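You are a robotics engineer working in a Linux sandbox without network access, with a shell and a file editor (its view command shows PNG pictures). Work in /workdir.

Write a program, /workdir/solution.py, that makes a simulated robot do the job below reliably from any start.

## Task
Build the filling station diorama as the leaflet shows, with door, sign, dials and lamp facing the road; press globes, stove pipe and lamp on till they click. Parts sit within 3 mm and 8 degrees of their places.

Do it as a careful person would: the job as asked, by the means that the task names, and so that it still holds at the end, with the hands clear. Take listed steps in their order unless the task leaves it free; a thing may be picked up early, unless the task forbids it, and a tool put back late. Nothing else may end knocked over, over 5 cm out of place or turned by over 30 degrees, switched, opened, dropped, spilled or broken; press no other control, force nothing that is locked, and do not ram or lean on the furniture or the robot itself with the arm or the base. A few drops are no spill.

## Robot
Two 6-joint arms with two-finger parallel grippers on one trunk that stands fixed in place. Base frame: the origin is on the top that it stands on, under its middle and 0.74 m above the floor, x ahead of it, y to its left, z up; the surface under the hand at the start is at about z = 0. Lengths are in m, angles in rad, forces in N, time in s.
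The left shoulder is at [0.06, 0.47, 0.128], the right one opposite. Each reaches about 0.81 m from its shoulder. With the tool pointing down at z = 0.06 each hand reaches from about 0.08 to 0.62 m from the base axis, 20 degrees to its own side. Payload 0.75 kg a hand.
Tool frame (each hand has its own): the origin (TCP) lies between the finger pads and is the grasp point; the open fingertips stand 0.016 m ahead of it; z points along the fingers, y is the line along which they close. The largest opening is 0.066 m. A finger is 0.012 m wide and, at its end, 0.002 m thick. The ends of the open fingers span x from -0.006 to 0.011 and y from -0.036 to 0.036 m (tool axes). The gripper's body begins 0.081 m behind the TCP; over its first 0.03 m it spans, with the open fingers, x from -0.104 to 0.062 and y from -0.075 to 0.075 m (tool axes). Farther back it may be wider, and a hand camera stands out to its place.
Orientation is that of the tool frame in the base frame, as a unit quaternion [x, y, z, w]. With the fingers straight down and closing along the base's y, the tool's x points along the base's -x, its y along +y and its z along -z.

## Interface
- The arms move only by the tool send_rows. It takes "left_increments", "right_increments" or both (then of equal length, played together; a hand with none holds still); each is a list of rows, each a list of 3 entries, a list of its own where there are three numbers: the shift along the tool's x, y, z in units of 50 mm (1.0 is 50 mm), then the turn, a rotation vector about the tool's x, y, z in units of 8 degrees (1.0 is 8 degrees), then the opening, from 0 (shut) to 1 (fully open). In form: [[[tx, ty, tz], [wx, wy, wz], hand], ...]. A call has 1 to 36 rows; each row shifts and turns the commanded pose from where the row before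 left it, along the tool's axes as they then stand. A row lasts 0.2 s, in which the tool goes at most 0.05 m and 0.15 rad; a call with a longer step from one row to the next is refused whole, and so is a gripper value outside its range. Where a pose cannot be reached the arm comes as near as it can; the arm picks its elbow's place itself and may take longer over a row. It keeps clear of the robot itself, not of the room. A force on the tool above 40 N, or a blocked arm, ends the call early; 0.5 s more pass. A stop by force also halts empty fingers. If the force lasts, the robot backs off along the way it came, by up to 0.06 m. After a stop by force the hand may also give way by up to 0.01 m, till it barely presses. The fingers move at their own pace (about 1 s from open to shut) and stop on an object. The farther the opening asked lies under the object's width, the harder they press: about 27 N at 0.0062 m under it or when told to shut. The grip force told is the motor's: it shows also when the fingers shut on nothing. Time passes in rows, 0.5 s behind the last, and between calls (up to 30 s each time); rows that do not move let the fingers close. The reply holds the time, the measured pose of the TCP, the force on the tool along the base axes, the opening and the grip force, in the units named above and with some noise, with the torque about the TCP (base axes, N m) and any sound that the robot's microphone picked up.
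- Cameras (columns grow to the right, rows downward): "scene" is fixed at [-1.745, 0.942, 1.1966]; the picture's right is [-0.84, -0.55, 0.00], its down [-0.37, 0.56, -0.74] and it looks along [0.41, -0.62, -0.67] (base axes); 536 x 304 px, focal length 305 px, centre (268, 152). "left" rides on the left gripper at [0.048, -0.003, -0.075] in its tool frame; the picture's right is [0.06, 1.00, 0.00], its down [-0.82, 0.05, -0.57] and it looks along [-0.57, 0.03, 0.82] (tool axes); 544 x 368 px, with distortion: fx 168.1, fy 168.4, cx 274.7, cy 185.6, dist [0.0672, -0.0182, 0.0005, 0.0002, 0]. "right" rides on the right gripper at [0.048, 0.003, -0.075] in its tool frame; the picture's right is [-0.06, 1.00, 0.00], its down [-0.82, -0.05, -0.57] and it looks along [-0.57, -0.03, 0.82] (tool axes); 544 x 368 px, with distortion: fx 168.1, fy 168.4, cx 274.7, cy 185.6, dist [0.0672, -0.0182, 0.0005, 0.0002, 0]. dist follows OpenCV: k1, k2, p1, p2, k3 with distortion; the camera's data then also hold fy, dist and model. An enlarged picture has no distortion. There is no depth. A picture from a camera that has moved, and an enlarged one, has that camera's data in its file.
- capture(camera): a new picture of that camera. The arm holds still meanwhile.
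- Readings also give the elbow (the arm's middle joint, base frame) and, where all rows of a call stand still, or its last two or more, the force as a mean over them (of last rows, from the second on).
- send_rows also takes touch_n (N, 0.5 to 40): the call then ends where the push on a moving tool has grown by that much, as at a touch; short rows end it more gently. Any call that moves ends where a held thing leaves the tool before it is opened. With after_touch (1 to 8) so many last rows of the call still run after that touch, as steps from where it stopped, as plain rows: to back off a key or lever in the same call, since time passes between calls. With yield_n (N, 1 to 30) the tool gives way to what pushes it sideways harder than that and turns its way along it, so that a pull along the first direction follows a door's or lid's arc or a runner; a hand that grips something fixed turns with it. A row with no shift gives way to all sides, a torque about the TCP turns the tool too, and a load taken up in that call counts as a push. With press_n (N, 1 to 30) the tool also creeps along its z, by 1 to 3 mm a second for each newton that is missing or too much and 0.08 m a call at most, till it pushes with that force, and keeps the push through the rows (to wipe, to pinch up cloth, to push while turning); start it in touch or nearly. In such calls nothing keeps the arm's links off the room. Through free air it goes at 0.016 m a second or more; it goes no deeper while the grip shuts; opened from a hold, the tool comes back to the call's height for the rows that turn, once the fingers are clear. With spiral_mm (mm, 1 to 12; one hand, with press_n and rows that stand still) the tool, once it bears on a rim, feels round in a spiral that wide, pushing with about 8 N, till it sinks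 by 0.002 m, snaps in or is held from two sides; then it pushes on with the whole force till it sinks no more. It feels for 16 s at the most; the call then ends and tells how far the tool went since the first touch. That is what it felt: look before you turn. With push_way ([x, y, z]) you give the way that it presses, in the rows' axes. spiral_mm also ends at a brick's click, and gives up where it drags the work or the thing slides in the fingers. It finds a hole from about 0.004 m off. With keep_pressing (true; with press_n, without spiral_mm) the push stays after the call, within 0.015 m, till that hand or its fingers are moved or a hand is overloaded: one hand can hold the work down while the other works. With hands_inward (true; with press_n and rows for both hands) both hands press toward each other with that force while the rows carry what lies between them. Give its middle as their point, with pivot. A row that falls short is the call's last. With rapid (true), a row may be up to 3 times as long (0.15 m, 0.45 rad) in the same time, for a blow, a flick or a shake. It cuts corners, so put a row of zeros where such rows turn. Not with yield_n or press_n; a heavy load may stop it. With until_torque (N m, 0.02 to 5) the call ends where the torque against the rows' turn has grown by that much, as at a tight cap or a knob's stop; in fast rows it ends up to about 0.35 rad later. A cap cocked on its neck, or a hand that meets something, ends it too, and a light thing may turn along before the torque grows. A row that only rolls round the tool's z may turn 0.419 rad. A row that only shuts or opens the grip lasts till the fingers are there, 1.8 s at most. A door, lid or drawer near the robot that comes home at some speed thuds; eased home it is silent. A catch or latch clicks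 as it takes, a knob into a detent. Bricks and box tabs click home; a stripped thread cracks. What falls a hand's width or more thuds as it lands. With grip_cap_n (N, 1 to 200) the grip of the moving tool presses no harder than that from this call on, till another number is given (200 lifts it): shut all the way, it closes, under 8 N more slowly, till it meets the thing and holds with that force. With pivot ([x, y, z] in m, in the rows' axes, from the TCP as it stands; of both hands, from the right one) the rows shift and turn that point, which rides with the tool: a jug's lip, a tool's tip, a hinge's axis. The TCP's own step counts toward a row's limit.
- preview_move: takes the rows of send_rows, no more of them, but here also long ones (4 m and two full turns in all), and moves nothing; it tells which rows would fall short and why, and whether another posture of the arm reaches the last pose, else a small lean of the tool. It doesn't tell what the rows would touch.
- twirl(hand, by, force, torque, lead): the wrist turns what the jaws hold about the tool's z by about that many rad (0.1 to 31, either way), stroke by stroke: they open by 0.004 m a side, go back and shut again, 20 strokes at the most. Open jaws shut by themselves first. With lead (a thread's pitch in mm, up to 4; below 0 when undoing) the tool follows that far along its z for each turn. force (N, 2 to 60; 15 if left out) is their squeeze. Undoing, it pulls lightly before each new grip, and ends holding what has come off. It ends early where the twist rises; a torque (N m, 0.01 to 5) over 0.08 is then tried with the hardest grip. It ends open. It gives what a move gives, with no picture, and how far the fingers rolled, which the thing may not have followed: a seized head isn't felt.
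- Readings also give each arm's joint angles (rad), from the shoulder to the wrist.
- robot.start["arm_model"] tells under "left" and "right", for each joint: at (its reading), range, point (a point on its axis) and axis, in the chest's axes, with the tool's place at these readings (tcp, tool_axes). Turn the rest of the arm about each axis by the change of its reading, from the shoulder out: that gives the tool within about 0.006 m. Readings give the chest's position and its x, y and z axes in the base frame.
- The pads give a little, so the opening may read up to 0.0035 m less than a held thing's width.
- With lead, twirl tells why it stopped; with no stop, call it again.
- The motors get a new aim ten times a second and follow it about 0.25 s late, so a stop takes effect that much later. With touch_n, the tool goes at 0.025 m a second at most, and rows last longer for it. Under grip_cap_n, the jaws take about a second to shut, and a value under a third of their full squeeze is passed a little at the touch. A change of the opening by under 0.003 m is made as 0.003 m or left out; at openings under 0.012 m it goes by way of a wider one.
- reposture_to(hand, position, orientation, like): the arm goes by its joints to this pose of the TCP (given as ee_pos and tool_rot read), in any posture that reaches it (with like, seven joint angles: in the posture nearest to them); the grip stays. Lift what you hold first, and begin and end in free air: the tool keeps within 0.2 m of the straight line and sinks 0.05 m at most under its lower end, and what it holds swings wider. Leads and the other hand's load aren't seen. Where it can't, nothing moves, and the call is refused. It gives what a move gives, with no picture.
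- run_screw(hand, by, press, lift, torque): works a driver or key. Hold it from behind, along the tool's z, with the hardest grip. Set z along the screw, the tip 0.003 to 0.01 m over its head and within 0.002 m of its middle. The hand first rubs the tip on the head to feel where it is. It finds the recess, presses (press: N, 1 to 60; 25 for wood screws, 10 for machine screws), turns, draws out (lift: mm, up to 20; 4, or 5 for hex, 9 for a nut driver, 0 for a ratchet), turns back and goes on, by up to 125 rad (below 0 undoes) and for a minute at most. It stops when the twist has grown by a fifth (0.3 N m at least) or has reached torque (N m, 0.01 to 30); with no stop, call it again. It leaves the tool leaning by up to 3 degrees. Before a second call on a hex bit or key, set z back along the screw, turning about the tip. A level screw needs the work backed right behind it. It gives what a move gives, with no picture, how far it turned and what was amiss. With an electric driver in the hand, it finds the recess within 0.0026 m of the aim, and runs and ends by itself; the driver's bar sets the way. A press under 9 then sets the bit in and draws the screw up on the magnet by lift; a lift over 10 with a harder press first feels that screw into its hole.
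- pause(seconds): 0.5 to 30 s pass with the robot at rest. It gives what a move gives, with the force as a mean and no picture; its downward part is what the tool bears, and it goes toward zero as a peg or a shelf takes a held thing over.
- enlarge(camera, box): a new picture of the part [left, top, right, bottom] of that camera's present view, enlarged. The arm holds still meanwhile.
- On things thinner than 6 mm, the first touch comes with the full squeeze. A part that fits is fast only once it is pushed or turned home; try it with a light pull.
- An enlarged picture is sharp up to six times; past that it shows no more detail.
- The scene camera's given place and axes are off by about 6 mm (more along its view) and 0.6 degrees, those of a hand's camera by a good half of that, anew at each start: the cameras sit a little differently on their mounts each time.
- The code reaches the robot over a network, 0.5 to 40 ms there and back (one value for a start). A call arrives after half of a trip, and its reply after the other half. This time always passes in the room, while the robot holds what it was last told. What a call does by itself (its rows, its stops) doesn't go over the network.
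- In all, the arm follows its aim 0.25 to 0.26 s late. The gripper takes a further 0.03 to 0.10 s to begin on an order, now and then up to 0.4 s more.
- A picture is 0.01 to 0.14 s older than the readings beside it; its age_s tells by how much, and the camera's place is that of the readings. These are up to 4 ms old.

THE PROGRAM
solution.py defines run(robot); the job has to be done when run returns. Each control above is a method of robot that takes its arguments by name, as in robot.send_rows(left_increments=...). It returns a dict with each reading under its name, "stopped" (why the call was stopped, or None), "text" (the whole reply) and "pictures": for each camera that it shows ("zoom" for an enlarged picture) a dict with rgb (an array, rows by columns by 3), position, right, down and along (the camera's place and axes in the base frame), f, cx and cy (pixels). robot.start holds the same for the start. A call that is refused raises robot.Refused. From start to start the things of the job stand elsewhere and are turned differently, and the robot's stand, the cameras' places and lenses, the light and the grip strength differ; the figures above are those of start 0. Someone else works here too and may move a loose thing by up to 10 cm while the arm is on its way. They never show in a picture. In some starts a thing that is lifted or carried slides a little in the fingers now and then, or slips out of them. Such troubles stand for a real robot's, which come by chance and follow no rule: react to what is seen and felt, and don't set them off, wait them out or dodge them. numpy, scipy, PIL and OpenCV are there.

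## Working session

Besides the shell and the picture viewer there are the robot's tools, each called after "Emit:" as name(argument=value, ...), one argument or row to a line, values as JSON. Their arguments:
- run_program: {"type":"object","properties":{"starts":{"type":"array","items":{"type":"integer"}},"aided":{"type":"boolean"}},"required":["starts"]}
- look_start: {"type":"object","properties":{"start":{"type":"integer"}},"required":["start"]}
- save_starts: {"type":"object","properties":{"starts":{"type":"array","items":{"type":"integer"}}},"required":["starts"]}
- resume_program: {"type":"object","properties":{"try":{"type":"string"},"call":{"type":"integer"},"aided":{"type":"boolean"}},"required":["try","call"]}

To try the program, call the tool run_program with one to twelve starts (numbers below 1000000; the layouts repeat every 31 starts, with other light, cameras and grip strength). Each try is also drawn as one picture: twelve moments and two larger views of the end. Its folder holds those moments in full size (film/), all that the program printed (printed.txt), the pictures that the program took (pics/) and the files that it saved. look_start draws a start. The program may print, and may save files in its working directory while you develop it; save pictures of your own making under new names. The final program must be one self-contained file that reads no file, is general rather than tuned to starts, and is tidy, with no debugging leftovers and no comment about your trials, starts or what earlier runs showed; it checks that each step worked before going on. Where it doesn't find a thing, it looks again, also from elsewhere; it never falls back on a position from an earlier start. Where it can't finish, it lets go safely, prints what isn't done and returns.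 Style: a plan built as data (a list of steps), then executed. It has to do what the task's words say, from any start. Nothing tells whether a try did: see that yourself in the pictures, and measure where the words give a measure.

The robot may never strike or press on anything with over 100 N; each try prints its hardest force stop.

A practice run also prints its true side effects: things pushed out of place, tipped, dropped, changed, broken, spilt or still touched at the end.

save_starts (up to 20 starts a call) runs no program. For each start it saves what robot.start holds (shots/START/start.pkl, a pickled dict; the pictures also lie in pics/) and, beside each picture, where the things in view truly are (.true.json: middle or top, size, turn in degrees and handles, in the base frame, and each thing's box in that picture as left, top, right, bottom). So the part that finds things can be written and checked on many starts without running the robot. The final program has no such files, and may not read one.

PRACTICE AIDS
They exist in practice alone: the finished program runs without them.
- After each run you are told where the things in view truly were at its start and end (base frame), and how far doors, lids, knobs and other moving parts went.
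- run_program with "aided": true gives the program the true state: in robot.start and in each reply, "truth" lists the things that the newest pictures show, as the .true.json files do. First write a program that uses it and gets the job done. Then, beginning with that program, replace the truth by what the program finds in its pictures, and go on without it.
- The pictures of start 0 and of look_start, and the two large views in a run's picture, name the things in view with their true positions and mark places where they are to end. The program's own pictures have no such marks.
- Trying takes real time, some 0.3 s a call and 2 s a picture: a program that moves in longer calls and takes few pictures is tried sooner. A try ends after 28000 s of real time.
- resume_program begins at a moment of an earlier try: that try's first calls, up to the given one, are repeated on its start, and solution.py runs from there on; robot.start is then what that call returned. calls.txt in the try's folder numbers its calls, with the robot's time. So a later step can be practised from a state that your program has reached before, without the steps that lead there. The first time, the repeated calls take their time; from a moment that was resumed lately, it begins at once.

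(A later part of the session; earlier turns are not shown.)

```bash
cd /workdir && cat src/10_geom.py src/25_kit.py src/45_belief.py
```

```text
# ---------------------------------------------------------------- poses (4 x 4 matrices)

def frame(rot=np.eye(3), pos=(0, 0, 0)):
    out = np.zeros(np.broadcast_shapes(rot.shape[:-2], np.shape(pos)[:-1]) + (4, 4))
    out[..., :3, :3], out[..., :3, 3], out[..., 3, 3] = rot, pos, 1
    return out


def shift(x=0.0, y=0.0, z=0.0):
    return frame(pos=(x, y, z))


def spin(vector):
    return cv2.Rodrigues(np.array(vector, float))[0]


def turn(axis, angle):
    return frame(spin(np.asarray(axis) * angle))


def rotvec(rot):
    return Rotation.from_matrix(rot[..., :3, :3]).as_rotvec()


def inv(pose):
    back = pose[..., :3, :3].swapaxes(-1, -2)
    return frame(back, -(back @ pose[..., :3, 3:])[..., 0])


def apply(pose, points):
    """One point or a list of them, moved by one pose or by each of a stack."""
    offset = pose[..., :3, 3] if np.ndim(points) == 1 else pose[..., None, :3, 3]
    return np.asarray(points) @ pose[..., :3, :3].swapaxes(-1, -2) + offset


def unit(v):
    return v / (np.linalg.norm(v, axis=-1, keepdims=True) + 1e-15)


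def norm(v):
    return float(np.linalg.norm(v))


def nudge(step, about):
    """The motion that shifts the point `about` by step[:3] and turns by step[3:] around it."""
    rot = spin(step[3:])
    return frame(rot, about + step[:3] - rot @ about)


def gap(new, old, about):
    """The step for which nudge(step, about) @ old is new."""
    move = new @ inv(old)
    return np.r_[apply(move, about) - about, rotvec(move)]


def carry(offset):
    """Turns a small step about one point into the same step about a point `offset` from it."""
    out = np.eye(6)
    out[:3, 3:] = np.cross(np.eye(3), offset).T
    return out


def spread(metres, degrees):
    """Covariance of a step, from its standard deviations."""
    return np.diag(np.r_[np.ones(3) * metres, np.ones(3) * degrees * DEG] ** 2)


# ---------------------------------------------------------------- convex solids and bodies

class Solid:
    """A convex solid spanned by a stack of rings (in mm), its edges rounded by `fillet`."""

    def __init__(self, rings, paint, fillet=0.0, crease=35.0, decal=False):
        v = np.asarray(rings, float) * MM
        nxt = np.roll(v, -1, axis=1)
        self.paint, self.fillet, self.decal = PAINTS.index(paint), fillet * MM, decal
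        self.points = v.reshape(-1, 3)
        self.middle = self.points.mean(0)
        self.radius = np.linalg.norm(self.points - self.middle, axis=1).max() + 2 * self.fillet
        sides = unit(np.cross(nxt[1:] - v[:-1], v[1:] - nxt[:-1]))
        caps = unit(np.cross(v - v.mean(1, keepdims=True), nxt - v).sum(1))[[0, -1]] * [[-1], [1]]
        if caps[1] @ (v[-1].mean(0) - v[0].mean(0)) < 0:
            sides, caps = -sides, -caps
        bands = np.concatenate([np.broadcast_to(caps[0], v[:1].shape), sides,
                                np.broadcast_to(caps[1], v[:1].shape)])
        edges = [np.stack([v, nxt, bands[:-1], bands[1:]], 2).reshape(-1, 4, 3),
                 np.stack([v[:-1], v[1:], np.roll(sides, 1, axis=1), sides], 2).reshape(-1, 4, 3)]
        self.edges = np.concatenate(edges)
        self.sharp = np.sum(self.edges[:, 2] * self.edges[:, 3], 1) < np.cos(crease * DEG)
        self.normals = np.concatenate([sides.reshape(-1, 3), caps])
        if fillet:
            bevels = unit(self.edges[self.sharp, 2] + self.edges[self.sharp, 3])
            self.normals = np.concatenate([self.normals, bevels])
        self.offsets = (self.normals @ self.points.T).max(1) + self.fillet
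        if decal:
            self.edges = np.stack([v[1], nxt[1], bands[-1], bands[-1]], 1)
            self.sharp = np.ones(len(self.edges), bool)

    def depth(self, points):
        """How far points lie outside the solid (a lower bound; negative inside)."""
        return (points @ self.normals.T - self.offsets).max(-1)


class Model:
    def __init__(self, solids):
        self.solids = solids
        self.firm = [s for s in solids if not s.decal]
        self.edges = np.concatenate([s.edges for s in solids])
        self.sharp = np.concatenate([s.sharp for s in solids])
        self.fillet = np.concatenate([np.full(len(s.edges), s.fillet) for s in solids])
        self.flat = np.concatenate([np.full(len(s.edges), s.decal) for s in solids])
        self.middles = np.array([s.middle for s in solids])
        self.radii = np.array([s.radius for s in solids])
        self.points = np.concatenate([s.points for s in self.firm])
        self.pad = np.concatenate([np.full(len(s.points), s.fillet) for s in self.firm])
        self.low = (self.points - self.pad[:, None]).min(0)
        self.high = (self.points + self.pad[:, None]).max(0)
        self.middle = (self.low + self.high) / 2
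        self.radius = np.linalg.norm(self.points - self.middle, axis=1).max() + self.pad.max()


@dataclass(eq=False)
class Body:
    model: Model
    pose: np.ndarray

    @property
    def middle(self):
        return apply(self.pose, self.model.middle)


def cast(bodies, eye, rays):
    """For unit rays from one point: distance, paint, normal and body number of what each hits."""
    count = len(rays)
    dist, paint = np.full(count, 9.0), np.full(count, -1)
    normal, owner = np.zeros((count, 3)), np.full(count, -1)
    for number, body in enumerate(bodies):
        rot, model = body.pose[:3, :3], body.model
        start, ways = (eye - body.pose[:3, 3]) @ rot, rays @ rot
        towards = model.middle - start
        if towards @ towards > model.radius ** 2 and \
                (ways @ towards).max(initial=0) ** 2 < towards @ towards - model.radius ** 2:
            continue
        towards = model.middles - start
        beyond = np.sum(towards ** 2, 1) - model.radii ** 2
        near = towards @ ways.T > np.where(beyond > 0, np.sqrt(np.abs(beyond)), -np.inf)[:, None]
        for k in np.flatnonzero(near.any(1)):
            solid, which = model.solids[k], np.flatnonzero(near[k])
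            slope = ways[which] @ solid.normals.T + 1e-14
            reach = (solid.offsets - solid.normals @ start) / slope
            entry = np.where(slope < 0, reach, -np.inf)
            face = entry.argmax(1)
            first = entry[np.arange(len(which)), face]
            hit = (first > 0) & (first < np.where(slope > 0, reach, np.inf).min(1)) & (first < dist[which])
            which = which[hit]
            dist[which], paint[which], owner[which] = first[hit], solid.paint, number
            normal[which] = solid.normals[face[hit]] @ rot.T
    return dist, paint, normal, owner


def clearance(bodies, points, horizon=0.03):
    """For each point the distance to the nearest body, capped at `horizon`."""
    out = np.full(len(points), horizon)
    centre = points.mean(0)
    extent = np.sqrt(np.sum((points - centre) ** 2, 1).max())
    for body in bodies:
        if norm(body.middle - centre) > extent + body.model.radius + horizon:
            continue
        local = (points - body.pose[:3, 3]) @ body.pose[:3, :3]
        close = np.flatnonzero(np.all((local > body.model.low - horizon) & (local < body.model.high + horizon), 1))
        if len(close):
            for solid in body.model.firm:
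                out[close] = np.minimum(out[close], solid.depth(local[close]))
    return out


def box(x, y, z, paint, fillet=0.0):
    """A box between the given bounds (mm); a single number stands for plus and minus that."""
    (x0, x1), (y0, y1), (z0, z1) = (np.sort(np.ones(2) * b if np.ndim(b) else [-b, b]) + [fillet, -fillet]
                                    for b in (x, y, z))
    ring = [(x0, y0), (x1, y0), (x1, y1), (x0, y1)]
    return Solid([[(*p, h) for p in ring] for h in (z0, z1)], paint, fillet)


def lathe(profile, paint, at=(0, 0, 0), sides=24, rot=np.eye(3), crease=35.0):
    """A solid of revolution from (radius, height) pairs; with four sides a square prism."""
    angle = (np.arange(sides) + 0.5) * 2 * np.pi / sides
    scale = np.sqrt(2) if sides == 4 else 1.0
    rings = [np.c_[scale * r * np.cos(angle), scale * r * np.sin(angle), np.full(sides, h)] for r, h in profile]
    return Solid(np.array(rings) @ rot.T + at, paint, crease=crease)


def rod(a, b, radius, paint):
    way = np.subtract(b, a)
    rot = Rotation.align_vectors([way], [Z])[0].as_matrix()
    return lathe([(radius, 0), (radius, norm(way))], paint, a, 12, rot, 100)


def decal(face, level, outline, paint, layer=1):
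    """A painted patch on a face ("+z", "-y" ...) at that level; outline: two spans, or a polygon."""
    if len(outline) == 2:
        (a0, a1), (b0, b1) = (b if np.ndim(b) else (-b, b) for b in outline)
        outline = [(a0, b0), (a1, b0), (a1, b1), (a0, b1)]
    axis, lift = "xyz".index(face[1]), (0.01 if face[0] == "+" else -0.01) * layer
    return Solid([np.insert(np.array(outline, float), axis, h, axis=1) for h in (level, level + lift)],
                 paint, decal=True)


def disc(a, b, radius):
    angle = np.arange(24) * np.pi / 12
    return np.c_[a + radius * np.cos(angle), b + radius * np.sin(angle)]



BALL_RADIUS, BALL_HEIGHT = 10 * MM, 17 * MM
UPRIGHT, UPSIDE_DOWN = np.eye(3), spin(X * np.pi)
ON_FACE, ON_BACK, ON_LEFT, ON_RIGHT = (spin(axis * np.pi / 2) for axis in (X, -X, -Y, Y))


class Hold(NamedTuple):
    """Where a part may be gripped (mm). Held so, it has to slide the last `slide` mm to its seat by itself."""
    axis: np.ndarray
    point: tuple
    dislike: float = 0.0
    slide: float = 0.0


@dataclass(eq=False)
class Kind:
    """What is known of a part beforehand.

    rests: the ways it may lie. turns: in how many ways round it fits (0: any).
    mark: the radius of a faint ring that alone tells its underside from its top.
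    printed: the spans of x and z (mm) in which its front is printed and its back is plain.
    rolls: how far (degrees) it may roll about its own axis between the pads.
    twin: the kind of part that may be taken for it from afar."""
    model: Model
    rests: list
    turns: int
    holds: list = ()
    ball: bool = False
    racked: bool = False
    mark: float = 0.0
    printed: tuple = ()
    rolls: float = 0.0
    twin: str = ""

    def __post_init__(self):
        self.rests, self.holds = np.array(self.rests), [Hold(*hold) for hold in self.holds]
        self.rack = rack_model(1.2 * self.model.high[0] / MM)
        self.ways_round = np.array([turn(Z, 2 * np.pi * k / (self.turns or 24)) for k in range(self.turns or 24)])
        self.reverse = nudge(np.r_[0, 0, 0, np.pi * X], self.model.middle) if self.mark else turn(Z, np.pi * bool(self.printed))
        self.look_alikes = np.concatenate([self.ways_round, self.reverse @ self.ways_round])

    @cached_property
    def in_rack(self):
        return Kind(Model(self.model.solids + self.rack.solids), [UPRIGHT], self.turns)


def upper_edge(height, *places):
    return [(Y, (s * x, 0, height), x / 12) for x in places for s in ((1, -1) if x else (1,))]


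def pump_kind(paint):
    return Kind(pump_model(paint), [UPRIGHT, ON_FACE, ON_BACK, ON_LEFT, ON_RIGHT], 1,
                [(axis, (0, 0, z), dislike + (axis is X) / 4) for axis in (X, Y) for z, dislike in ((44, 0), (34, 0.2))]
                + [hold for s in (-1, 1) for hold in ((Y, (5 * s, 0, 34), 4), (X, (0, 4 * s, 38), 4))],
                printed=((-6.5, 6.5), (9, 49)))


KINDS = {
    "front": Kind(front_model(), [UPRIGHT], 1, upper_edge(66, 0, 10, 20), racked=True, printed=((15, 35), (22, 70))),
    "back": Kind(back_model(), [UPRIGHT], 2, upper_edge(66, 0, 10, 20), racked=True),
    "side": Kind(side_model(), [UPRIGHT], 2, upper_edge(66, 0, 6) + [(X, (0, 0, 70), 3, 32)], racked=True),
    "roof": Kind(roof_model(), [UPRIGHT], 1, [(Y, (-9, 11, 18), 0), (Y, (-2, 11, 18), 0), (X, (-9, 9, 18), 0.3)]),
    "red pump": pump_kind("red"),
    "yellow pump": pump_kind("yellow"),
    "drum": Kind(drum_model(), [UPRIGHT, ON_FACE], 0, [(Y, (0, 0, 16), 0), (Y, (0, 0, 24), 0.1), (Z, (0, 0, 16), 2)], mark=4.7 * MM),
    "counter": Kind(counter_model(), [UPRIGHT, ON_FACE, ON_LEFT, UPSIDE_DOWN], 2,
                    [(Y, (0, 0, 21), 0), (Y, (0, 0, 14), 0.3), (Y, (10, 0, 18), 0.5), (X, (0, 0, 21), 0.5),
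                     (X, (0, 0, 14), 0.6), (X, (0, 0, 28), 1.5), (Z, (0, 0, 15), 0.5)]
                    + [(Z, (x, y, 15), 4) for x, y in product((-13, 13), (-6, 0, 6))]),
    "island": Kind(island_model(), [UPRIGHT], 2, [(Y, (x, 0, 6.5), abs(x) / 10) for x in (0, 10, -10, 38, -38)]),
    "lamp": Kind(lamp_model(), [UPRIGHT, ON_LEFT, ON_RIGHT], 1,
                 [(spin(Z * a * DEG) @ Y, (0, 0, 30), 0) for a in range(0, 180, 15)]
                 + [(spin(Z * a * DEG) @ Y, (0, 0, z), z / 20 - 1.5) for a in (-15, 0, 15) for z in (52, 72)], rolls=5.0),
    "sign": Kind(sign_model(), [UPRIGHT], 1, upper_edge(21, 0, 12), racked=True, printed=((-30, 30), (13, 26)), twin="fence"),
    "fence": Kind(fence_model(), [UPRIGHT], 2, upper_edge(30, 0, 10), racked=True),
    "pipe": Kind(pipe_model(), [UPRIGHT, ON_FACE], 0,
                 [(Y, (0, 0, 17), 0), (Y, (0, 0, 21), 0.1), (Y, (0, 0, 6), 0.5), (Z, (0, 0, 18.6), 4)]),
    "globe": Kind(globe_model(), [UPRIGHT, spin(X * 80 * DEG), UPSIDE_DOWN], 0, [(Y, (0, 0, 17), 0), (Z, (0, 0, 13.4), 4)], ball=True),
}


# ---------------------------------------------------------------- what is believed, and how firmly

class Belief:
    """One Kalman filter over the errors of all its members: arms, cameras, base and parts."""

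    def __init__(self):
        self.cov, self.members = np.zeros((0, 0)), []

    def enrol(self, member, cov):
        self.cov = block_diag(self.cov, cov)
        self.members.append(member)
        return slice(len(self.cov) - len(cov), len(self.cov))

    def reset(self, block, cov):
        self.cov[block, :] = self.cov[:, block] = 0
        self.cov[block, block] = cov

    def relative(self, thing, other, about):
        """The step of a thing against another about a point, per unit of each error, and its covariance."""
        jac = carry(about) @ (thing.motion() - other.motion())
        return jac, jac @ self.cov @ jac.T

    def learn(self, thing, other, about, measure, noise):
        """Takes in a measurement of a thing against another; `measure` turns a prior covariance into a Fit."""
        jac, known = self.relative(thing, other, about)
        found = measure(known + noise)
        if found.support:
            gain = self.cov @ jac.T @ np.linalg.inv(known + noise)
            exact = self.cov @ jac.T @ np.linalg.inv(known + 1e-4 * noise)
            wanted = inv(other.pose) @ nudge(jac @ gain @ gap(found.move, np.eye(4), about), about) @ thing.pose
            self.cov -= gain @ (known + noise - found.cov) @ gain.T
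            self.cov = (self.cov + self.cov.T) / 2
            for _ in range(3):
                errors = exact @ gap(other.pose @ wanted, thing.pose, about)
                for member in self.members:
                    member.correct(errors[member.block])
        return found


class Thing:
    """Something rigid that rides on a parent, or stands in the room. Its error is a step in the parent's axes."""

    def __init__(self, belief, model, parent=None, pose=np.eye(4), cov=np.zeros((6, 6))):
        self.belief, self.model = belief, model
        self.centre = np.zeros(3) if model is None else model.middle
        self.block = belief.enrol(self, cov)
        self.put(parent, pose, cov)

    def put(self, parent, pose, cov):
        self.parent, self.local = parent, pose if parent is None else inv(parent.pose) @ pose
        self.belief.reset(self.block, cov)

    def loosen(self, cov):
        self.belief.cov[self.block, self.block] += cov

    def correct(self, step):
        self.local = nudge(step, apply(self.local, self.centre)) @ self.local

    @property
    def pose(self):
        return self.local if self.parent is None else self.parent.pose @ self.local

    @property
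    def middle(self):
        return apply(self.pose, self.centre)

    def motion(self):
        """The thing's step about the room's origin per unit of each error."""
        if self.parent is None:
            jac, axes = np.zeros((6, len(self.belief.cov))), np.eye(3)
        else:
            jac, axes = self.parent.motion(), self.parent.pose[:3, :3]
        jac[:, self.block] = carry(-self.middle) @ block_diag(axes, axes)
        return jac
```

```bash
cd /workdir && cat src/50_arm.py src/55_room.py
```

```text
# ---------------------------------------------------------------- moving an arm

class Setback(Exception):
    """A step didn't go as planned; it may be tried again."""


def line(start, end, shares):
    """Poses along the straight way from one pose to another."""
    step = gap(end, start, start[:3, 3])
    shares = np.asarray(shares)[:, None]
    return frame(Rotation.from_rotvec(shares * step[3:]).as_matrix() @ start[:3, :3], start[:3, 3] + shares * step[:3])


def eased(count):
    """Shares of a way for so many rows, with a soft start and end."""
    return 0.5 - 0.5 * np.cos(np.arange(1, count + 1) * np.pi / count)


class Arm:
    """One arm. Its joints truly stand at their readings plus an offset, some play, and a sag under load.

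    `pose` is the tool's true pose as far as it is known. `lead` is how far the command lies ahead
    of the readings: friction holds each joint still till that exceeds its dead band."""
    OFFSET, PLAY, SAG = 2.2 * DEG, 0.12 * DEG, 0.02

    def __init__(self, room, hand):
        self.room, self.hand, self.belief = room, hand, room.belief
        self.errors, self.mount = np.zeros((3, 6)), np.eye(4)
        joint_cov = np.diag(np.repeat([self.OFFSET, self.PLAY, self.SAG], 6) ** 2)
        self.block = self.belief.enrol(self, block_diag(joint_cov, spread(2 * MM, 0.15)))
        self.lead, self.held, self.parked = np.zeros(6), None, False
        self.q = joints(hand, self.read_pose(room.robot.start))
        self.read(room.robot.start)
        self.asked = self.opening
        self.lens = room.robot.start["pictures"][hand]
        mounted = inv(self.read_pose(room.robot.start)) @ View(self.lens).pose
        self.camera = Thing(self.belief, None, self, self.pose @ mounted, spread(3.5 * MM, 0.35))
        self.jaws = Thing(self.belief, None, self, self.pose)

    def read_pose(self, reply):
        return frame(Rotation.from_quat(reply[self.hand + "_tool_rot"]).as_matrix(), reply[self.hand + "_ee_pos"])

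    def read(self, reply):
        q = joints(self.hand, self.read_pose(reply))
        kept = np.exp(-np.abs(q - self.q).sum() / 1.5)
        play = slice(self.block.start + 6, self.block.start + 12)
        self.belief.cov[play] *= kept
        self.belief.cov[:, play] *= kept
        self.belief.cov[play, play] += (1 - kept ** 2) * self.PLAY ** 2 * np.eye(6)
        self.errors[1] *= kept
        self.q, self.opening = q, reply[self.hand + "_finger_gap"]
        self.force = np.array(reply[self.hand + "_wrist_force"])
        self.lever = forward(self.hand, q)[1][2]
        self.correct(np.zeros(24))

    def correct(self, step):
        self.errors += step[:18].reshape(3, 6)
        self.mount = nudge(step[18:], SHOULDER[self.hand]) @ self.mount
        pose, self.jac = forward(self.hand, self.q + self.errors[0] + self.errors[1] + self.errors[2] * self.lever)
        self.pose = self.mount @ pose

    def loosen(self, angle):
        offsets = slice(self.block.start, self.block.start + 6)
        self.belief.cov[offsets, offsets] += angle ** 2 * np.eye(6)

    def loosen_mount(self):
        """Lets the arm's stand take up what the board's place, once settled on, is off by."""
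        mount = slice(self.block.start + 18, self.block.stop)
        self.belief.cov[mount, mount] += spread([0.015, 0.015, 0], 0)

    def motion(self):
        jac = np.zeros((6, len(self.belief.cov)))
        by_joint = carry(-self.pose[:3, 3]) @ self.jac
        jac[:, self.block] = np.c_[by_joint, by_joint, by_joint * self.lever, carry(-SHOULDER[self.hand])]
        return jac

    def aim(self, poses):
        """The readings at which the tool truly stands at a pose, or at each of a stack."""
        q = joints(self.hand, inv(self.mount) @ poses)
        return q - self.errors[0] - self.errors[1] - self.errors[2] * forward(self.hand, q)[1][..., 2, :]

    def reaches(self, poses):
        return slack(self.hand, joints(self.hand, inv(self.mount) @ poses) - self.errors[0])

    def above(self, pose, height):
        """The readings with the tool higher up; it leans away from the shoulder as far as it takes to get there."""
        across = unit(np.cross(pose[:3, 3] - SHOULDER[self.hand], Z))
        q = self.aim(np.array([nudge(np.r_[height * Z, lean * DEG * across], pose[:3, 3]) @ pose for lean in range(0, 41, 8)]))
        q = q[np.argmax(np.minimum(slack(self.hand, q), 0))]
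        return np.clip(q, least_angles(q), HIGHEST)

    def place_at(self, q):
        """The tool's true pose at given readings."""
        return self.mount @ forward(self.hand, q + self.errors[0] + self.errors[2] * forward(self.hand, q)[1][..., 2, :])[0]

    def send(self, commands):
        """Plays rows that take the commanded joints through the given angles. Returns the last reply."""
        poses = forward(self.hand, np.vstack([self.q + self.lead, commands]))[0]
        rows, self.parked = [], False
        for step in inv(poses[:-1]) @ poses[1:]:
            shifts, turns = step[:3, 3] / 0.05, rotvec(step) / (8 * DEG)
            pieces = int(max(norm(shifts), norm(turns)) / 0.98) + 1
            rows += [[(spin(-turns * 8 * DEG * k / pieces) @ shifts / pieces).tolist(), (turns / pieces).tolist(),
                      float(np.clip(self.asked / WIDEST, 0, 1))] for k in range(pieces)]
        for first in range(0, len(rows), 36):
            reply = self.room.call("send_rows", **{self.hand + "_increments": rows[first:first + 36]})
            if reply["stopped"]:
                break
        self.lead = np.zeros(6) if reply["stopped"] else commands[-1] - self.q
        return reply

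    def follow(self, path):
        """Takes the readings through the given angles, with each command a dead band ahead."""
        sag, half = dead_band(np.vstack([self.q, path]))
        strain, commands = np.clip((self.lead - sag[0]) / half[0], -1, 1), []
        for k, move in enumerate(np.diff(np.vstack([self.q, path]), axis=0), 1):
            strain = np.clip(strain + 8 * move / half[k], -1, 1)
            commands.append(path[k - 1] + sag[k] + strain * half[k])
        reply = self.send(np.array(commands))
        if reply["stopped"]:
            raise Setback(f"the {self.hand} arm was stopped: {reply['stopped']}")
        return strain

    def go(self, path):
        """Follows a path through free air. What the dead bands can't account for is taken as a steady pull."""
        strain = self.follow(path)
        sag, half = dead_band(self.q)
        self.lead = np.clip(self.lead, sag + np.where(strain >= 1, 0.5, -1) * half, sag + np.where(strain <= -1, -0.5, 1) * half)

    def straight(self, pose, pace):
        """The readings along the straight way to a pose, at no more than `pace` metres a row."""
        step = gap(pose, self.pose, self.pose[:3, 3])
        return self.aim(line(self.pose, pose, eased(int(1.6 * max(norm(step[:3]) / pace, norm(step[3:]) / 0.1)) + 1)))

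    def glide(self, pose, pace=0.02):
        if self.reaches(pose) < -0.12:
            raise Setback(f"the {self.hand} arm cannot reach there")
        self.go(self.straight(pose, pace))

    def miss(self, pose, point):
        """The step that is left to a pose, about a point."""
        return gap(pose, self.pose, point)

    def close_in(self, pose, within, point=None, tries=6):
        """Corrects the tool's pose till a point that rides on it lies within a distance of its aim, or is held up."""
        local, before = np.zeros(3) if point is None else apply(inv(self.pose), point), np.full(6, np.inf)
        for _ in range(tries):
            left = self.miss(pose, apply(self.pose, local))
            if norm(left[:3]) < within and norm(left[3:]) < 0.5 * DEG + 5 * within:
                break
            if norm(left[:3]) > 3.5 * MM and norm((left - before)[:3]) < 0.5 * MM:
                raise Setback(f"the {self.hand} hand is held up")
            before = left
            self.glide(pose)

    def swing(self, stops):
        """Moves joint by joint through a list of postures."""
        path = []
        for start, end in zip([self.q] + stops, stops):
            shares = np.linspace(0, 1, 21)[:, None]
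            poses = forward(self.hand, start + shares * (end - start))[0]
            steps = inv(poses[:-1]) @ poses[1:]
            longest = max(np.linalg.norm(steps[:, :3, 3], axis=1).max() / 0.042, np.linalg.norm(rotvec(steps), axis=1).max() / 0.125)
            path.extend(start + eased(int(32 * longest) + 1)[:, None] * (end - start))
        self.go(np.array(path))

    def grip(self, opening):
        self.asked = opening
        self.send(np.tile(self.q + self.lead, (2, 1)))

    def bear(self, force, point, posture):
        """Leans on what the tool touches at a point in that posture, with a force beyond the joints' friction."""
        strain = self.jac.T @ np.r_[force, np.cross(point - self.pose[:3, 3], force)] / STIFFNESS
        sag, half = dead_band(posture)
        return self.send(np.linspace(self.q + self.lead, posture + sag + strain + half * np.tanh(strain / half), 4)[1:])


# ---------------------------------------------------------------- the room: looking and finding a way

DOWN = np.diag([-1.0, 1, -1])
PICTURE_NOISE = spread(0.12 * MM, 0.08)
SIZE_DOUBT = 0.2 * MM
CLEAR_SHAPE = 0.68
CRUISING_HEIGHT = 0.1


def leaning(azimuth, tilt, roll):
    """Tool orientations whose fingers lean by `tilt` toward `azimuth`, rolled about the fingers."""
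    angles = np.stack(np.broadcast_arrays(azimuth, -np.asarray(tilt)), -1).reshape(-1, 2)
    rolls = np.broadcast_arrays(azimuth, tilt, roll)[2].reshape(-1, 1)
    return Rotation.from_euler("ZY", angles).as_matrix() @ DOWN @ Rotation.from_euler("z", rolls).as_matrix()


def facing(point, spot):
    """The pose of a tool at a spot whose camera has a point in the middle of its view."""
    way = point - spot
    return frame(leaning(np.arctan2(way[1], way[0]), np.arctan2(norm(way[:2]), -way[2]) - 33 * DEG, 0)[0], spot)


def by_size(view, thing):
    """The noise that a thing's doubtful size brings into its distance from the camera."""
    step = np.r_[(thing.middle - view.eye) * SIZE_DOUBT / thing.model.radius, 0, 0, 0]
    return np.outer(step, step)


def corners(model, pose, margin):
    return apply(pose, np.array(list(product(*zip(model.low - margin, model.high + margin)))))


class Room:
    """The robot and all that is known to stand round it."""

    def __init__(self, robot):
        self.robot, self.belief, self.arms = robot, Belief(), {}
        self.arms = {hand: Arm(self, hand) for hand in HANDS}
        self.table = Body(table_model(), np.eye(4))
        self.board = Thing(self.belief, board_model())
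        self.base = Thing(self.belief, base_model())
        self.parts, self.bounds, self.clicks = [], [], 0

    def call(self, control, **arguments):
        try:
            reply = getattr(self.robot, control)(**arguments)
        except self.robot.Refused as refusal:
            raise Setback(f"{control} was refused: {refusal}") from refusal
        for arm in self.arms.values():
            if arm.hand + "_ee_pos" in reply:
                arm.read(reply)
        self.clicks += any(sound in str(reply.get("heard")) for sound in ("snap", "click"))
        return reply

    def other(self, arm):
        return self.arms[HANDS[arm.hand == HANDS[0]]]

    def bodies(self, without=()):
        """All that shows in a picture, but for the hands."""
        things = [self.table, self.board, self.base] + [p for p in self.parts if p.found] + [p.rack for p in self.parts if p.rack]
        return [Body(t.model, t.pose) for t in things if t not in without]

    def relief(self, without=()):
        held = [arm.held for arm in self.arms.values()]
        return Relief(self.bodies([*without, *held]) + self.bounds)

    # ------------------------------------------------------------ pictures

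    def view(self, arm, picture):
        view = View(picture)
        view.arm = arm
        self.aim_view(view)
        view.balance(self.bodies())
        return view

    def aim_view(self, view):
        arm, other = view.arm, self.other(view.arm)
        view.pose, view.hand = arm.camera.pose, fingers(arm.pose, arm.opening) + gripper(other.pose, other.opening)

    def snap(self, arm, points=None):
        """A picture from a hand's camera: the whole view, or an enlargement that holds the given points."""
        if points is None:
            return self.view(arm, self.call("capture", camera=arm.hand)["pictures"][arm.hand])
        lens = arm.lens
        local = apply(inv(arm.camera.pose), points)
        size = np.array(lens["rgb"].shape[1::-1])
        pixels = local[:, :2] / np.maximum(local[:, 2:], 0.02) * lens["f"] + [lens["cx"], lens["cy"]]
        low, high = np.clip(pixels.min(0), 0, size), np.clip(pixels.max(0), 0, size)
        span = size * np.clip(((high - low) / size).max(), 1 / 6, 1)
        corner = np.clip((low + high - span) / 2, 0, size - span)
        return self.enlarge(arm, [int(round(n)) for n in (*corner, *(corner + span))])

    def enlarge(self, arm, part):
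        return self.view(arm, self.call("enlarge", camera=arm.hand, box=part)["pictures"]["zoom"])

    def focus(self, view, thing):
        """The point about which a thing is measured in a view."""
        return view.eye + 0.15 * view.pose[:3, 2] if thing in (self.board, self.base) else thing.middle

    def doubt(self, view, thing):
        return self.belief.relative(thing, view.arm.camera, self.focus(view, thing))[1]

    def match(self, view, thing, riders, cov, start=np.zeros(6)):
        """Fits a thing, with what rides on it, to a view, beginning a step away from its believed pose."""
        about, things = self.focus(view, thing), (thing, *riders)
        moved = nudge(start, about)
        found = fit([view], [Body(t.model, moved @ t.pose) for t in things], self.bodies(things), apply(moved, about), cov)
        return replace(found, move=found.move @ moved)

    def observe(self, view, thing, riders=(), least=0.15, noise=PICTURE_NOISE):
        """Learns from how a thing shows in a view. The result has no support if it doesn't show well enough."""
        def measure(cov):
            found = self.match(view, thing, riders, 1.5 * cov)
            if found.count < 12 or found.shape < (0.45 if found.support >= least else CLEAR_SHAPE):
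                found.support = 0.0
            return found

        found = self.belief.learn(thing, view.arm.camera, self.focus(view, thing), measure, noise + by_size(view, thing))
        self.aim_view(view)
        return found

    def regain(self, view, thing, jolt):
        """Observes a thing that may have been jolted out of its believed pose, by some times `jolt`."""
        axes = block_diag(*[thing.parent.pose[:3, :3]] * 2)
        known = 1.5 * (self.doubt(view, thing) + PICTURE_NOISE)
        near = self.match(view, thing, (), known)
        if near.shape < 0.8 and near.count >= 12:
            scale = np.repeat([1, thing.model.radius], 3)
            ways, sizes, _ = np.linalg.svd(jolt * np.outer(scale, scale))
            steps = [times * ways[:, k] * np.sqrt(sizes[k]) / scale for k in range(3) for times in (-3, -1.5, 1.5, 3)]
            tries = [self.match(view, thing, (), known + axes @ jolt @ axes.T, axes @ step) for step in [np.zeros(6)] + steps]
            far = max(tries, key=lambda f: (f.shape + f.support / 2) * min(1, f.count / (0.8 * near.count)))
            if far.shape > max(near.shape + 0.15, CLEAR_SHAPE) and far.support > near.support and far.count > 0.7 * near.count:
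                thing.put(thing.parent, far.move @ thing.pose, jolt / 9 + axes.T @ known @ axes)
        return self.observe(view, thing)

    def calibrate(self, view):
        """Learns from the fingers in a view how the camera sits on the hand."""
        arm, hand = view.arm, view.hand[:2]
        view.hand = []
        found = self.belief.learn(arm.jaws, arm.camera, view.eye, lambda cov: fit([view], hand, [], view.eye, cov), PICTURE_NOISE)
        self.aim_view(view)
        return found

    def orient(self, view):
        """Learns from base and board in a view where the camera is, and whether the base has been pushed."""
        built = [p for p in self.parts if p.placed]
        if self.doubt(view, self.base)[:3, :3].trace() > (4 * MM) ** 2:
            self.observe(view, self.board, [self.base, *built], 0.3, spread(1.5 * MM, 0.5))
        found = self.observe(view, self.base, built, 0.36)
        if not found.support and found.count >= 12:
            if found.count > 80 and self.match(view, self.base, built, spread(12 * MM, 1.5)).support > 0.42:
                view.arm.loosen(0.6 * DEG)
                self.base.loosen(spread([8 * MM, 8 * MM, 0], [0, 0, 1.5]))
            found = self.observe(view, self.base, built, 0.22)
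        view.oriented = found.support > 0
        self.observe(view, self.board, least=0.3)

    def look(self, arm, points=None):
        view = self.snap(arm, points)
        self.orient(view)
        return view

    # ------------------------------------------------------------ ways through free air

    def bulk(self, arm):
        """Points on a hand and its load, in the tool's frame, and the room that each needs."""
        points, needs = hull(max(arm.opening, arm.asked)), HULL_NEEDS
        if arm.held:
            load = apply(arm.held.local, np.concatenate([skin(arm.held.model)[0], arm.held.model.points[::4]]))
            points, needs = np.concatenate([points, load]), np.r_[needs, np.zeros(len(load))]
        return points, needs

    def elbowroom(self, arm, postures, relief):
        """For each posture the room that an arm has beyond its needs: beside the relief, the mast and the other arm."""
        (points, needs), other = self.bulk(arm), self.other(arm)
        points = apply(arm.place_at(postures), points)
        by_hand = clearance([Body(HALO, other.pose)], points.reshape(-1, 3)).reshape(len(postures), -1)
        limbs = forearm(arm.hand, postures)[:, :, None] - forearm(other.hand, other.q)
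        return np.min([(np.minimum(relief.room(points), by_hand) - needs / 2).min(1), off_mast(arm.hand, postures),
                       np.linalg.norm(limbs, axis=3).min((1, 2)) - 0.11], 0)

    def vantage(self, arm, poses, thing, doubt):
        """Of the poses that a hand reaches with room to spare, the one (if any) whose view would best settle a doubt."""
        poses, other, body = np.array(poses), self.other(arm), Body(thing.model, thing.pose)
        ease = np.minimum(np.minimum(self.elbowroom(arm, arm.aim(poses), self.relief()) / 0.011, arm.reaches(poses) / 0.05 + 0.6), 1)
        view, levers = View(arm.lens), np.array([carry(p - thing.middle)[:3] for p in corners(thing.model, thing.pose, 0)])
        view.f, view.centre, view.size = 3 * view.f, 3 * view.centre, 3 * view.size
        known = np.linalg.inv(doubt + PICTURE_NOISE)

        def doubt_left(pose):
            view.pose, view.hand = pose @ arm.camera.local, fingers(pose, arm.asked) + gripper(other.pose, other.opening)
            line = outline(view, body, self.bodies([thing]), 9.0)
            _, jac, floor = leverage(view, body, line, thing.middle)
            seen = np.linalg.inv((jac.T * line.weights / (16 * floor ** 2)) @ jac + known / 100)
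            left = np.linalg.inv(known + np.linalg.inv(seen + PICTURE_NOISE + by_size(view, thing)))
            return np.sum(levers @ left * levers)

        return sorted(poses[ease >= max(ease.max(), 0)], key=doubt_left)[:1]

    def route(self, arm, goal):
        """Postures that lead to a goal posture, rising and swerving to the arm's own side as far as it takes."""
        relief, ends, best = self.relief(), (arm.pose, arm.place_at(goal)), (-np.inf, None)
        far, side = norm((ends[0] - ends[1])[:2, 3]) > 0.1, np.sign(SHOULDER[arm.hand][1])
        least = [far * (CRUISING_HEIGHT - apply(pose, self.bulk(arm)[0])[:, 2].min()) for pose in ends]
        for detour in sorted(product(product((0, 0.12), (0, 0.04, 0.08, 0.13, 0.19)), repeat=2), key=np.sum):
            stops = [arm.above(shift(y=side * aside) @ pose, max(up, low))
                     for (aside, up), low, pose in zip(detour, least, ends) if max(aside, up, low) > 0.01] + [goal]
            path = np.concatenate([np.linspace(a, b, int(np.abs(b - a).max() / 0.02) + 2) for a, b in zip([arm.q] + stops, stops)])
            room = self.elbowroom(arm, path, relief)
            to_start, to_end = (np.linalg.norm(arm.place_at(path)[:, :3, 3] - p[:3, 3], axis=1) for p in ends)
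            wanted = np.minimum(np.minimum(room[0] + 0.2 * to_start, room[-1] + 0.2 * to_end) - 4 * MM, 10 * MM)
            spare = (room - wanted).min()
            if spare > best[0] and not np.any((room < 0) & (wanted > 4 * MM)):
                best = spare, stops
            if spare >= 0:
                break
        if best[1] is None:
            raise Setback(f"the {arm.hand} arm finds no clear way")
        return best[1]

    def make_way(self, arm):
        """Parks the other hand; this one first, if it stands in the way of that."""
        try:
            self.park(self.other(arm))
        except Setback:
            self.park(arm)
            self.park(self.other(arm))

    def travel(self, arm, pose):
        """Takes a hand to a pose through free air."""
        self.make_way(arm)
        goal = arm.aim(pose)
        if arm.reaches(pose) < -0.12 or self.elbowroom(arm, goal[None], self.relief())[0] < -2.5 * MM:
            raise Setback(f"the {arm.hand} arm has no room where it is to go")
        arm.swing(self.route(arm, goal))

    def park(self, arm):
        """Takes a hand to its own side, from where its camera watches the base."""
        if not arm.parked:
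            spot = np.array([0.27, np.sign(SHOULDER[arm.hand][1]) * 0.42, 0.2])
            arm.swing(self.route(arm, arm.aim(facing(self.base.middle, spot))))
            if not arm.held and arm.asked < WIDEST:
                arm.grip(WIDEST)
            arm.parked = True

    def stand_by(self, arm, thing, doubt):
        """Brings a free hand to where it best sees what the other one holds."""
        side = np.sign(SHOULDER[arm.hand][1])
        poses = [facing(thing.middle, thing.middle + [out * np.cos(angle), side * out * np.sin(angle), up])
                 for angle, out, up in product(np.array([75, 105, 130, 150, 170]) * DEG, (0.13, 0.17, 0.23), (0.05, 0.1, 0.15))]
        for pose in self.vantage(arm, [arm.pose] + poses, thing, doubt):
            if norm(pose - arm.pose) > 0:
                with suppress(Setback):
                    arm.swing(self.route(arm, arm.aim(pose)))
```

```bash
cd /workdir && cat src/58_parts.py src/65_grasp.py src/70_handle.py
```

```text
@dataclass(frozen=True)
class Step:
    """One part's place on its host: position (mm), turn (degrees), and how far it slides down onto it (mm)."""
    name: str
    kind: str
    host: str
    at: tuple
    depth: float
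    turn: float = 0.0
    clicks: bool = False


def lose(part, reason):
    part.found, part.rack = False, None
    raise Setback(f"the {part.name} {reason}")


class Part(Thing):
    def __init__(self, room, step):
        self.step, self.name, self.kind = step, step.name, KINDS[step.kind]
        super().__init__(room.belief, self.kind.model)
        self.host = next((p for p in room.parts if p.name == step.host), room.base)
        self.found, self.placed, self.rack, self.move = False, False, None, None
        self.merit, self.odds, self.mishaps, self.refuted = 0.0, 0.0, 0.0, []

    def weigh(self, evidence):
        """Adds to the odds against the part's being reversed. Tells whether the belief had to be reversed."""
        wrong, self.odds = self.odds + evidence < 0, abs(self.odds + evidence)
        if wrong:
            self.local = self.local @ self.kind.reverse
        return wrong

    @property
    def rise(self):
        """How far the part has to be lifted to be free."""
        return max(self.step.depth * MM * (self.parent is self.host) + 0.012, 0.025)

    @property
    def grip(self):
        """The tool's pose for the grasp that was chosen."""
        return self.pose @ self.move.skew @ self.move.grasp

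    @property
    def seat(self):
        return self.host.pose @ shift(*np.array(self.step.at) * MM) @ turn(Z, self.step.turn * DEG)


# ---------------------------------------------------------------- choosing grasps and regrasps

JAW_MARGIN = 4.5 * MM
REGRASP_COST = 9.0
EASY_ELBOW = 0.9
NEAR_SPOTS = [(0, -0.14), (-0.21, -0.05), (0.21, -0.05)]
FAR_SPOTS = [(-0.06, -0.055)] + [(side * x, y) for side in (-1, 1) for x, y in ((0.14, -0.2), (0.3, 0.1), (0.44, 0.02))]


class Grasps:
    """All grasps of a kind of part, as tool poses in its frame: [grasp, way round the part]."""

    def __init__(self, kind):
        points, rows = np.concatenate([skin(kind.model, 900)[0], kind.model.points]), []
        for (axis, point, dislike, slide), side, angle in product(kind.holds, (1, -1), np.arange(0, 360, 6) * DEG):
            way = spin(axis * angle) @ (X if axis is Z else -Z)
            rot = np.c_[np.cross(side * axis, way), side * axis, way]
            across = np.array(point) * MM + np.outer(np.arange(-WIDEST / 2, WIDEST / 2, MM / 2), axis)
            nominal = np.sum(clearance([Body(kind.model, np.eye(4))], across) < 0) * MM / 2
            for depth in (6 * MM, 9 * MM, 12 * MM):
                contact = np.array([FINGER_MIDDLE, 0, depth])
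                pose = frame(rot, np.array(point) * MM - rot @ contact)
                local = apply(inv(pose), points)
                back = FINGER_TIP - local[:, 2]
                low, high = finger_span(back)
                half = np.abs(local[:, 1])
                swept = (back > -MM) & (local[:, 0] > low) & (local[:, 0] < high) & (half < WIDEST / 2)
                at_pads = swept & (back < FINGER_TIP - depth + 4 * MM)
                width = 2 * half[at_pads].max(initial=0)
                bulge = np.max((half - FINGER_LEAN * back)[swept], initial=0) - width / 2
                opening = 2 * (half[swept].max(initial=0) + JAW_MARGIN)
                if (bulge < 0.8 * MM and width < nominal + 3 * MM and opening < WIDEST
                        and clearance([Body(HOUSING, pose)], points).min() > 4 * MM):
                    rows.append((pose, contact, width, opening, dislike + depth / (10 * MM), slide * MM))
        poses, self.contacts, self.widths, self.openings, self.dislikes, self.slides = map(np.array, zip(*rows))
        self.poses = kind.ways_round @ poses[:, None]


grasps_of = lru_cache(None)(Grasps)


def grasp_costs(arm, kind, pose, relief, rise, seated=False):
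    """How awkward each grasp of a part at that pose is for an arm that has to rise from there."""
    grasps = grasps_of(kind)
    tools = pose @ grasps.poses
    costs = np.full(tools.shape[:2], np.inf)
    tilt, cant = np.arccos(np.clip(-tools[..., 2, 2], -1, 1)), np.abs(tools[..., 2, 1])
    number, way = np.nonzero((tilt < 73 * DEG) & (cant < 0.4))
    tools = tools[number, way]
    raised = shift(z=rise) @ tools
    tools[:, 2, 3] += seated * grasps.slides[number]
    spare = np.minimum(arm.reaches(tools), arm.reaches(np.array([raised, tools @ shift(z=-0.04)])).min(0) + 0.05)
    number, way, tools, raised, spare = (x[spare > 0] for x in (number, way, tools, raised, spare))
    stretch = np.maximum(EASY_ELBOW - np.minimum(arm.aim(tools), arm.aim(raised))[:, 2], 0)
    stages = (0, grasps.widths), (0, grasps.openings), (-0.022, grasps.openings), (-0.045, grasps.openings)
    room = np.min([(relief.room(apply(tools @ shift(z=back), hull(w[number]))) - HULL_NEEDS).min(1) for back, w in stages], 0)
    jac = forward(arm.hand, joints(arm.hand, tools))[1]
    give = np.linalg.norm((jac[:, :3] / STIFFNESS) @ jac[:, 2, :, None], axis=(1, 2))
    cost = (grasps.dislikes[number] + (tilt[number, way] / (40 * DEG)) ** 2 + 30 * cant[number, way] ** 2
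            + 0.06 / (spare + 0.03) + (stretch / 0.25) ** 2 + 4 * MM / (np.maximum(room, 0) + MM) + give / (1.5 * MM))
    costs[number, way] = np.where(room >= 0, cost, np.inf)
    return costs


def free_spots(room, relief, radius, wishes):
    """Level places with room round them, near to some that are given in the base's axes."""
    places = lattice(TABLE_AREA + [[0.06, 0.1], [-0.06, -0.1]], 0.01)
    disc = lattice([[-1, -1], [1.01, 1.01]], 0.1)
    disc = disc[np.linalg.norm(disc, axis=1) <= 1]
    ground = relief.under(places)
    level = np.ptp(relief.under(places[:, None] + (radius + 4 * MM) * disc), axis=1) < 0.5 * MM
    free = relief.under(places[:, None] + (radius + 0.035) * disc).max(1) < ground + 12 * MM
    spots = np.c_[places, ground][level & free & (ground < 0.03)]
    wished = apply(room.base.pose, np.array([(x, y, 0) for x, y in wishes]))
    cost = np.linalg.norm(spots[:, None, :2] - wished[:, :2], axis=2) + 0.04 * (np.abs(spots[:, 2:] - room.board.pose[2, 3]) > 4 * MM)
    return spots[np.unique(cost.argmin(0))] if len(spots) else spots


def way_stations(room, kind, relief, wishes):
    """Poses in which a part may be set down to be gripped anew, and how much each is disliked."""
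    model, flat, poses, dislikes = kind.model, Relief([]), [], []
    spots = free_spots(room, relief, model.radius, wishes) if wishes and not kind.racked else []
    for number, rest in enumerate(kind.rests):
        lying = settle(model, frame(rest, 0.3 * X - rest @ model.middle), flat)
        lying = shift(*-apply(lying, model.middle)[:2]) @ lying
        turns = 1 if kind.turns == 0 and abs(rest[2, 2]) > 0.9 else 12
        for spot, k in product(spots, range(turns)):
            poses.append(shift(*spot) @ turn(Z, 2 * np.pi * k / turns) @ lying)
            dislikes.append((number > 0) * (3.0 if kind.turns == 0 else 0.5) + 20 * max(model.high[2] * rest[2, 2] - 0.06, 0))
    return poses, np.array(dislikes)


@dataclass
class Move:
    """One carry: the grasp's number, the tool in the part's frame, and the part's first and last pose.

    In a tight spot the fingers go in askew, and turn the part by `skew` as they shut."""
    arm: Arm
    number: int
    grasp: np.ndarray
    skew: np.ndarray
    origin: np.ndarray
    goal: np.ndarray
    final: bool
    cost: float
    failures: int = 0


def plan_move(room, part):
    """The first carry on the best way to a part's seat."""
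    kind, relief, arms = part.kind, room.relief([part]), list(room.arms.values())
    grasps = grasps_of(kind)

    def costs_at(pose, rise=0.03, seated=False):
        return np.array([grasp_costs(arm, kind, pose, relief, rise, seated) for arm in arms])

    for angle in (0, 6, -6, 12, -12):
        skew = nudge(np.r_[0, 0, 0, angle * DEG * part.pose[2, :3]], part.centre)
        first = costs_at(part.pose @ skew, part.rise) + part.mishaps
        if first.min() < np.inf or kind.racked or part.parent is part.host:
            break
    at_seat = costs_at(part.seat, part.step.depth * MM + 0.015, True)
    for wishes, good_enough in ([], REGRASP_COST + 6), (NEAR_SPOTS, 6 * REGRASP_COST), (NEAR_SPOTS + FAR_SPOTS, np.inf):
        stations, dislikes = way_stations(room, kind, relief, wishes)
        goals, there = [part.seat] + stations, np.array([at_seat] + [costs_at(pose) for pose in stations])
        best, beyond = there.min(-1), np.r_[0, np.full(len(stations), np.inf)]
        for _ in range(3):
            onward = (best + beyond[:, None, None]).min(0)
            beyond[1:] = (best[1:] + onward).min((1, 2)) + REGRASP_COST + dislikes
        total = first.min(-1) + best + beyond[:, None, None]
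        if total.min() < good_enough or first.min() == np.inf:
            break
    goal, hand, number = np.unravel_index(total.argmin(), total.shape)
    if total.min() == np.inf:
        lose(part, "cannot be gripped and carried as it seems to lie")
    grasp, release = (grasps.poses[number, costs.argmin()] for costs in (first[hand, number], there[goal, hand, number]))
    return Move(arms[hand], number, grasp, skew, part.pose, goals[goal] @ release @ inv(grasp), goal == 0, total.min())


def shun(room, part):
    """Makes the grasp last chosen for a part, and those like it, less attractive."""
    unlike = np.linalg.norm(grasps_of(part.kind).poses - part.move.grasp, axis=(2, 3))
    same_arm = np.array([arm is part.move.arm for arm in room.arms.values()])
    part.mishaps = part.mishaps + 2.5 * same_arm[:, None, None] * np.exp(-(unlike / 0.4) ** 2)


# ---------------------------------------------------------------- taking a part and putting it down

def apart(kind, pose, other):
    """How far any point of a part moves between two poses, at the best way round."""
    points = skin(kind.model)[0]
    return np.linalg.norm(apply(pose @ kind.ways_round, points) - apply(other, points), axis=2).max(1).min()


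def reversed_in(room, part, view):
    """Looks at a part's telling sides. Tells whether it turns out to be the other way round than believed."""
    return part.weigh(by_sides(part.kind, part.pose, view, room.bodies([part, part.rack])))


def confirm(room, part, views):
    """Weighs how a part is believed to lie against other ways, in close views. Tells whether the belief stands."""
    if part.parent is part.host:
        if not room.regain(views[-1], part, LOOSE_DOUBT).support:
            lose(part, "is not where it was put")
        return True
    kind, known, ground = setting(room, part)
    clues = [Clues(view, known) for view in views]
    rivals = [part.pose] + [f.pose for f in search(kind, clues[-1:], known, ground, area_round(part.middle, 0.025), 1)]
    finds = [[examine(kind, pose, c, known, ground) for c in clues] for pose in rivals]
    merits = np.array([np.mean([f.merit for f in row]) for row in finds]) + 0.06 * (np.arange(len(rivals)) == 0)
    best = finds[merits.argmax()][-1]
    for twin in twins(room, part):
        as_twin = [examine(twin.kind.in_rack, best.pose, c, known, ground) for c in clues]
        if np.mean([f.merit for f in as_twin]) > merits.max():
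            lay(room, twin, as_twin[-1].pose)
            twin.merit = as_twin[-1].merit
            lose(part, f"was confused with the {twin.name}")
    if merits.max() < 0.46 or best.shape < 0.5:
        part.refuted.append(part.middle)
        lose(part, "is not where it was thought to be")
    pose = min(best.pose @ part.kind.look_alikes, key=lambda pose: norm(pose - part.pose))
    stands = apart(part.kind, pose, part.pose) < 10 * MM
    lay(room, part, pose)
    part.merit, part.odds = merits.max(), part.odds * stands
    room.observe(views[-1], part)
    return not reversed_in(room, part, views[-1]) and stands


def approach(room, part):
    """Chooses a grasp, and looks at the part from beside the way in and from that way itself."""
    views = []

    def stands_from(pose):
        room.travel(arm, pose)
        views.append(room.look(arm, corners(part.model, part.pose, 0.022)))
        return confirm(room, part, views)

    for _ in range(4):
        part.move = plan_move(room, part)
        arm = part.move.arm
        room.make_way(arm)
        arm.asked = grasps_of(part.kind).openings[part.move.number]
        beside = [shift(z=up) @ part.grip @ shift(x, y, -0.06)
                  for up, x, y in product((0.01, 0.04, 0.08), (0, -0.04, -0.08), (0.045, -0.045))]
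        if all(map(stands_from, room.vantage(arm, beside, part, LOOSE_DOUBT))) and stands_from(part.grip @ shift(z=-0.05)):
            return
    raise Setback(f"it is not clear how the {part.name} lies")


def grasp(room, part):
    """Goes in from before a part and shuts the fingers on it."""
    move, grasps = part.move, grasps_of(part.kind)
    arm = move.arm
    arm.glide(part.grip @ shift(z=-0.022))
    if not room.observe(room.snap(arm, corners(part.model, part.pose, 0.012)), part, least=0.2).support:
        raise Setback(f"the {part.name} does not show before the fingers")
    tool = part.grip
    arm.close_in(tool @ shift(z=-0.018), 1.2 * MM)
    arm.glide(tool, 0.008)
    arm.close_in(tool, MM, tries=2)
    if norm((arm.pose - tool)[:3, 3]) > 4.5 * MM:
        raise Setback(f"the fingers do not get round the {part.name}")
    move.origin = part.pose @ move.skew
    arm.grip(0.0)
    if not -4.5 * MM < arm.opening - grasps.widths[move.number] < 2.5 * MM:
        raise Setback(f"the fingers did not close on the {part.name} as they should")
    contact = grasps.contacts[move.number]
    off = gap(inv(arm.pose) @ move.origin, inv(move.grasp), contact) * [1, 0, 1, part.kind.ball, 1, part.kind.ball]
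    part.put(arm, arm.pose @ nudge(off, contact) @ inv(move.grasp), np.zeros((6, 6)))
    part.loosen(in_hand_doubt(part))
    arm.held = part


def pick(room, part):
    approach(room, part)
    arm, rise = part.move.arm, part.rise
    grasp(room, part)
    arm.glide(shift(z=rise) @ arm.pose, 0.008)
    check_hold(room, part, room.snap(arm, corners(part.model, part.pose, 0.012)))


def in_hand_doubt(part, shifts=0.6 * MM, swivel=2.0):
    """How far a part may have moved between the pads."""
    lever = carry(apply(part.local, part.centre) - grasps_of(part.kind).contacts[part.move.number])
    turns = [2 * swivel] * 3 if part.kind.ball else [1.5, swivel, 0.7]
    roll = np.r_[0, 0, 0, part.local[:3, 2] * part.kind.rolls * DEG]
    return lever @ spread([shifts, 0.3 * MM, shifts], turns) @ lever.T + np.outer(roll, roll)


def holds(arm):
    """Whether the fingers still stand apart on what they took."""
    width = grasps_of(arm.held.kind).widths[arm.held.move.number]
    return arm.opening > max(width / 2 - 2 * MM, 0.5 * MM)


def untwist(part):
    """A round part's turn about its own axis doesn't show: takes that to be as it was at the grasp."""
    slip = part.move.grasp @ part.local
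    part.local = part.local @ turn(Z, -np.arctan2(slip[1, 0] - slip[0, 1], slip[0, 0] + slip[1, 1]))


def check_hold(room, part, view):
    """Makes sure that a part is still in the fingers, and sees how it sits there. Tells whether it showed."""
    move = part.move
    if not holds(move.arm):
        raise Setback(f"the {part.name} has left the fingers")
    shown = room.regain(view, part, in_hand_doubt(part, 4 * MM, 10.0)).support > 0
    if part.kind.turns == 0:
        untwist(part)
    if shown and reversed_in(room, part, view):
        move.goal = move.origin = move.origin @ part.kind.reverse
        move.grasp, move.final = inv(part.kind.reverse) @ move.grasp, False
        raise Setback(f"the {part.name} is held the wrong way round")
    return shown


def release(room, part, host, pose):
    """Lets a part go, which is then to rest at a pose, and draws the fingers away from it."""
    arm = part.move.arm
    arm.bear(np.zeros(3), part.middle, arm.q)
    arm.grip(grasps_of(part.kind).openings[part.move.number])
    arm.held = None
    part.put(host, pose, spread(0.7 * MM, 1.5))
    if arm.opening < arm.asked - 4 * MM:
        arm.glide(shift(z=0.012) @ arm.pose, 0.005)
    arm.glide(arm.pose @ shift(z=-0.04), 0.012)


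def landing(room, part):
    """The tool's pose for setting a part down. It makes up for a slide in the fingers as far as there is room."""
    move, points = part.move, skin(part.model)[0]
    exact = move.goal @ inv(part.local)
    if part.kind.racked:
        return exact
    tools = line(exact, move.goal @ move.grasp, [0, 0.3, 0.6, 1])
    tools[:, 2, 3] += apply(move.goal, points)[:, 2].min() - apply(tools @ part.local, points)[..., 2].min(1)
    tools = np.concatenate([shift(z=up * MM) @ tools for up in (0, 2, 4, 7, 11, 16)])
    spare = (room.relief().room(apply(tools, hull(move.arm.opening + 2 * JAW_MARGIN))) - 0.7 * HULL_NEEDS).min(1)
    return next(iter(tools[(spare >= 0) & (move.arm.reaches(tools) > -0.06)]), tools[-1])


def set_down(room, part):
    """Puts a part on the table, or back in its rack."""
    arm, rng = part.move.arm, np.random.default_rng(0)
    room.travel(arm, shift(z=0.025) @ landing(room, part))
    room.look(arm)
    with suppress(Setback):
        check_hold(room, part, room.snap(arm, corners(part.model, part.pose, 0.012)))
    tool = landing(room, part)
    for attempt in range(6):
        aim = shift(*rng.normal(size=2) * attempt * 0.2 * MM) @ tool
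        arm.close_in(shift(z=4 * MM + 0.01 * part.kind.racked) @ aim, 0.7 * MM)
        arm.follow(arm.straight(shift(z=-1.5 * MM) @ aim, 0.002))
        if not part.kind.racked or arm.pose[2, 3] < tool[2, 3] + 5 * MM:
            break
    release(room, part, room.board, part.pose)
    lay(room, part, settle(part.model, part.pose, Relief([room.board, room.base])))
```

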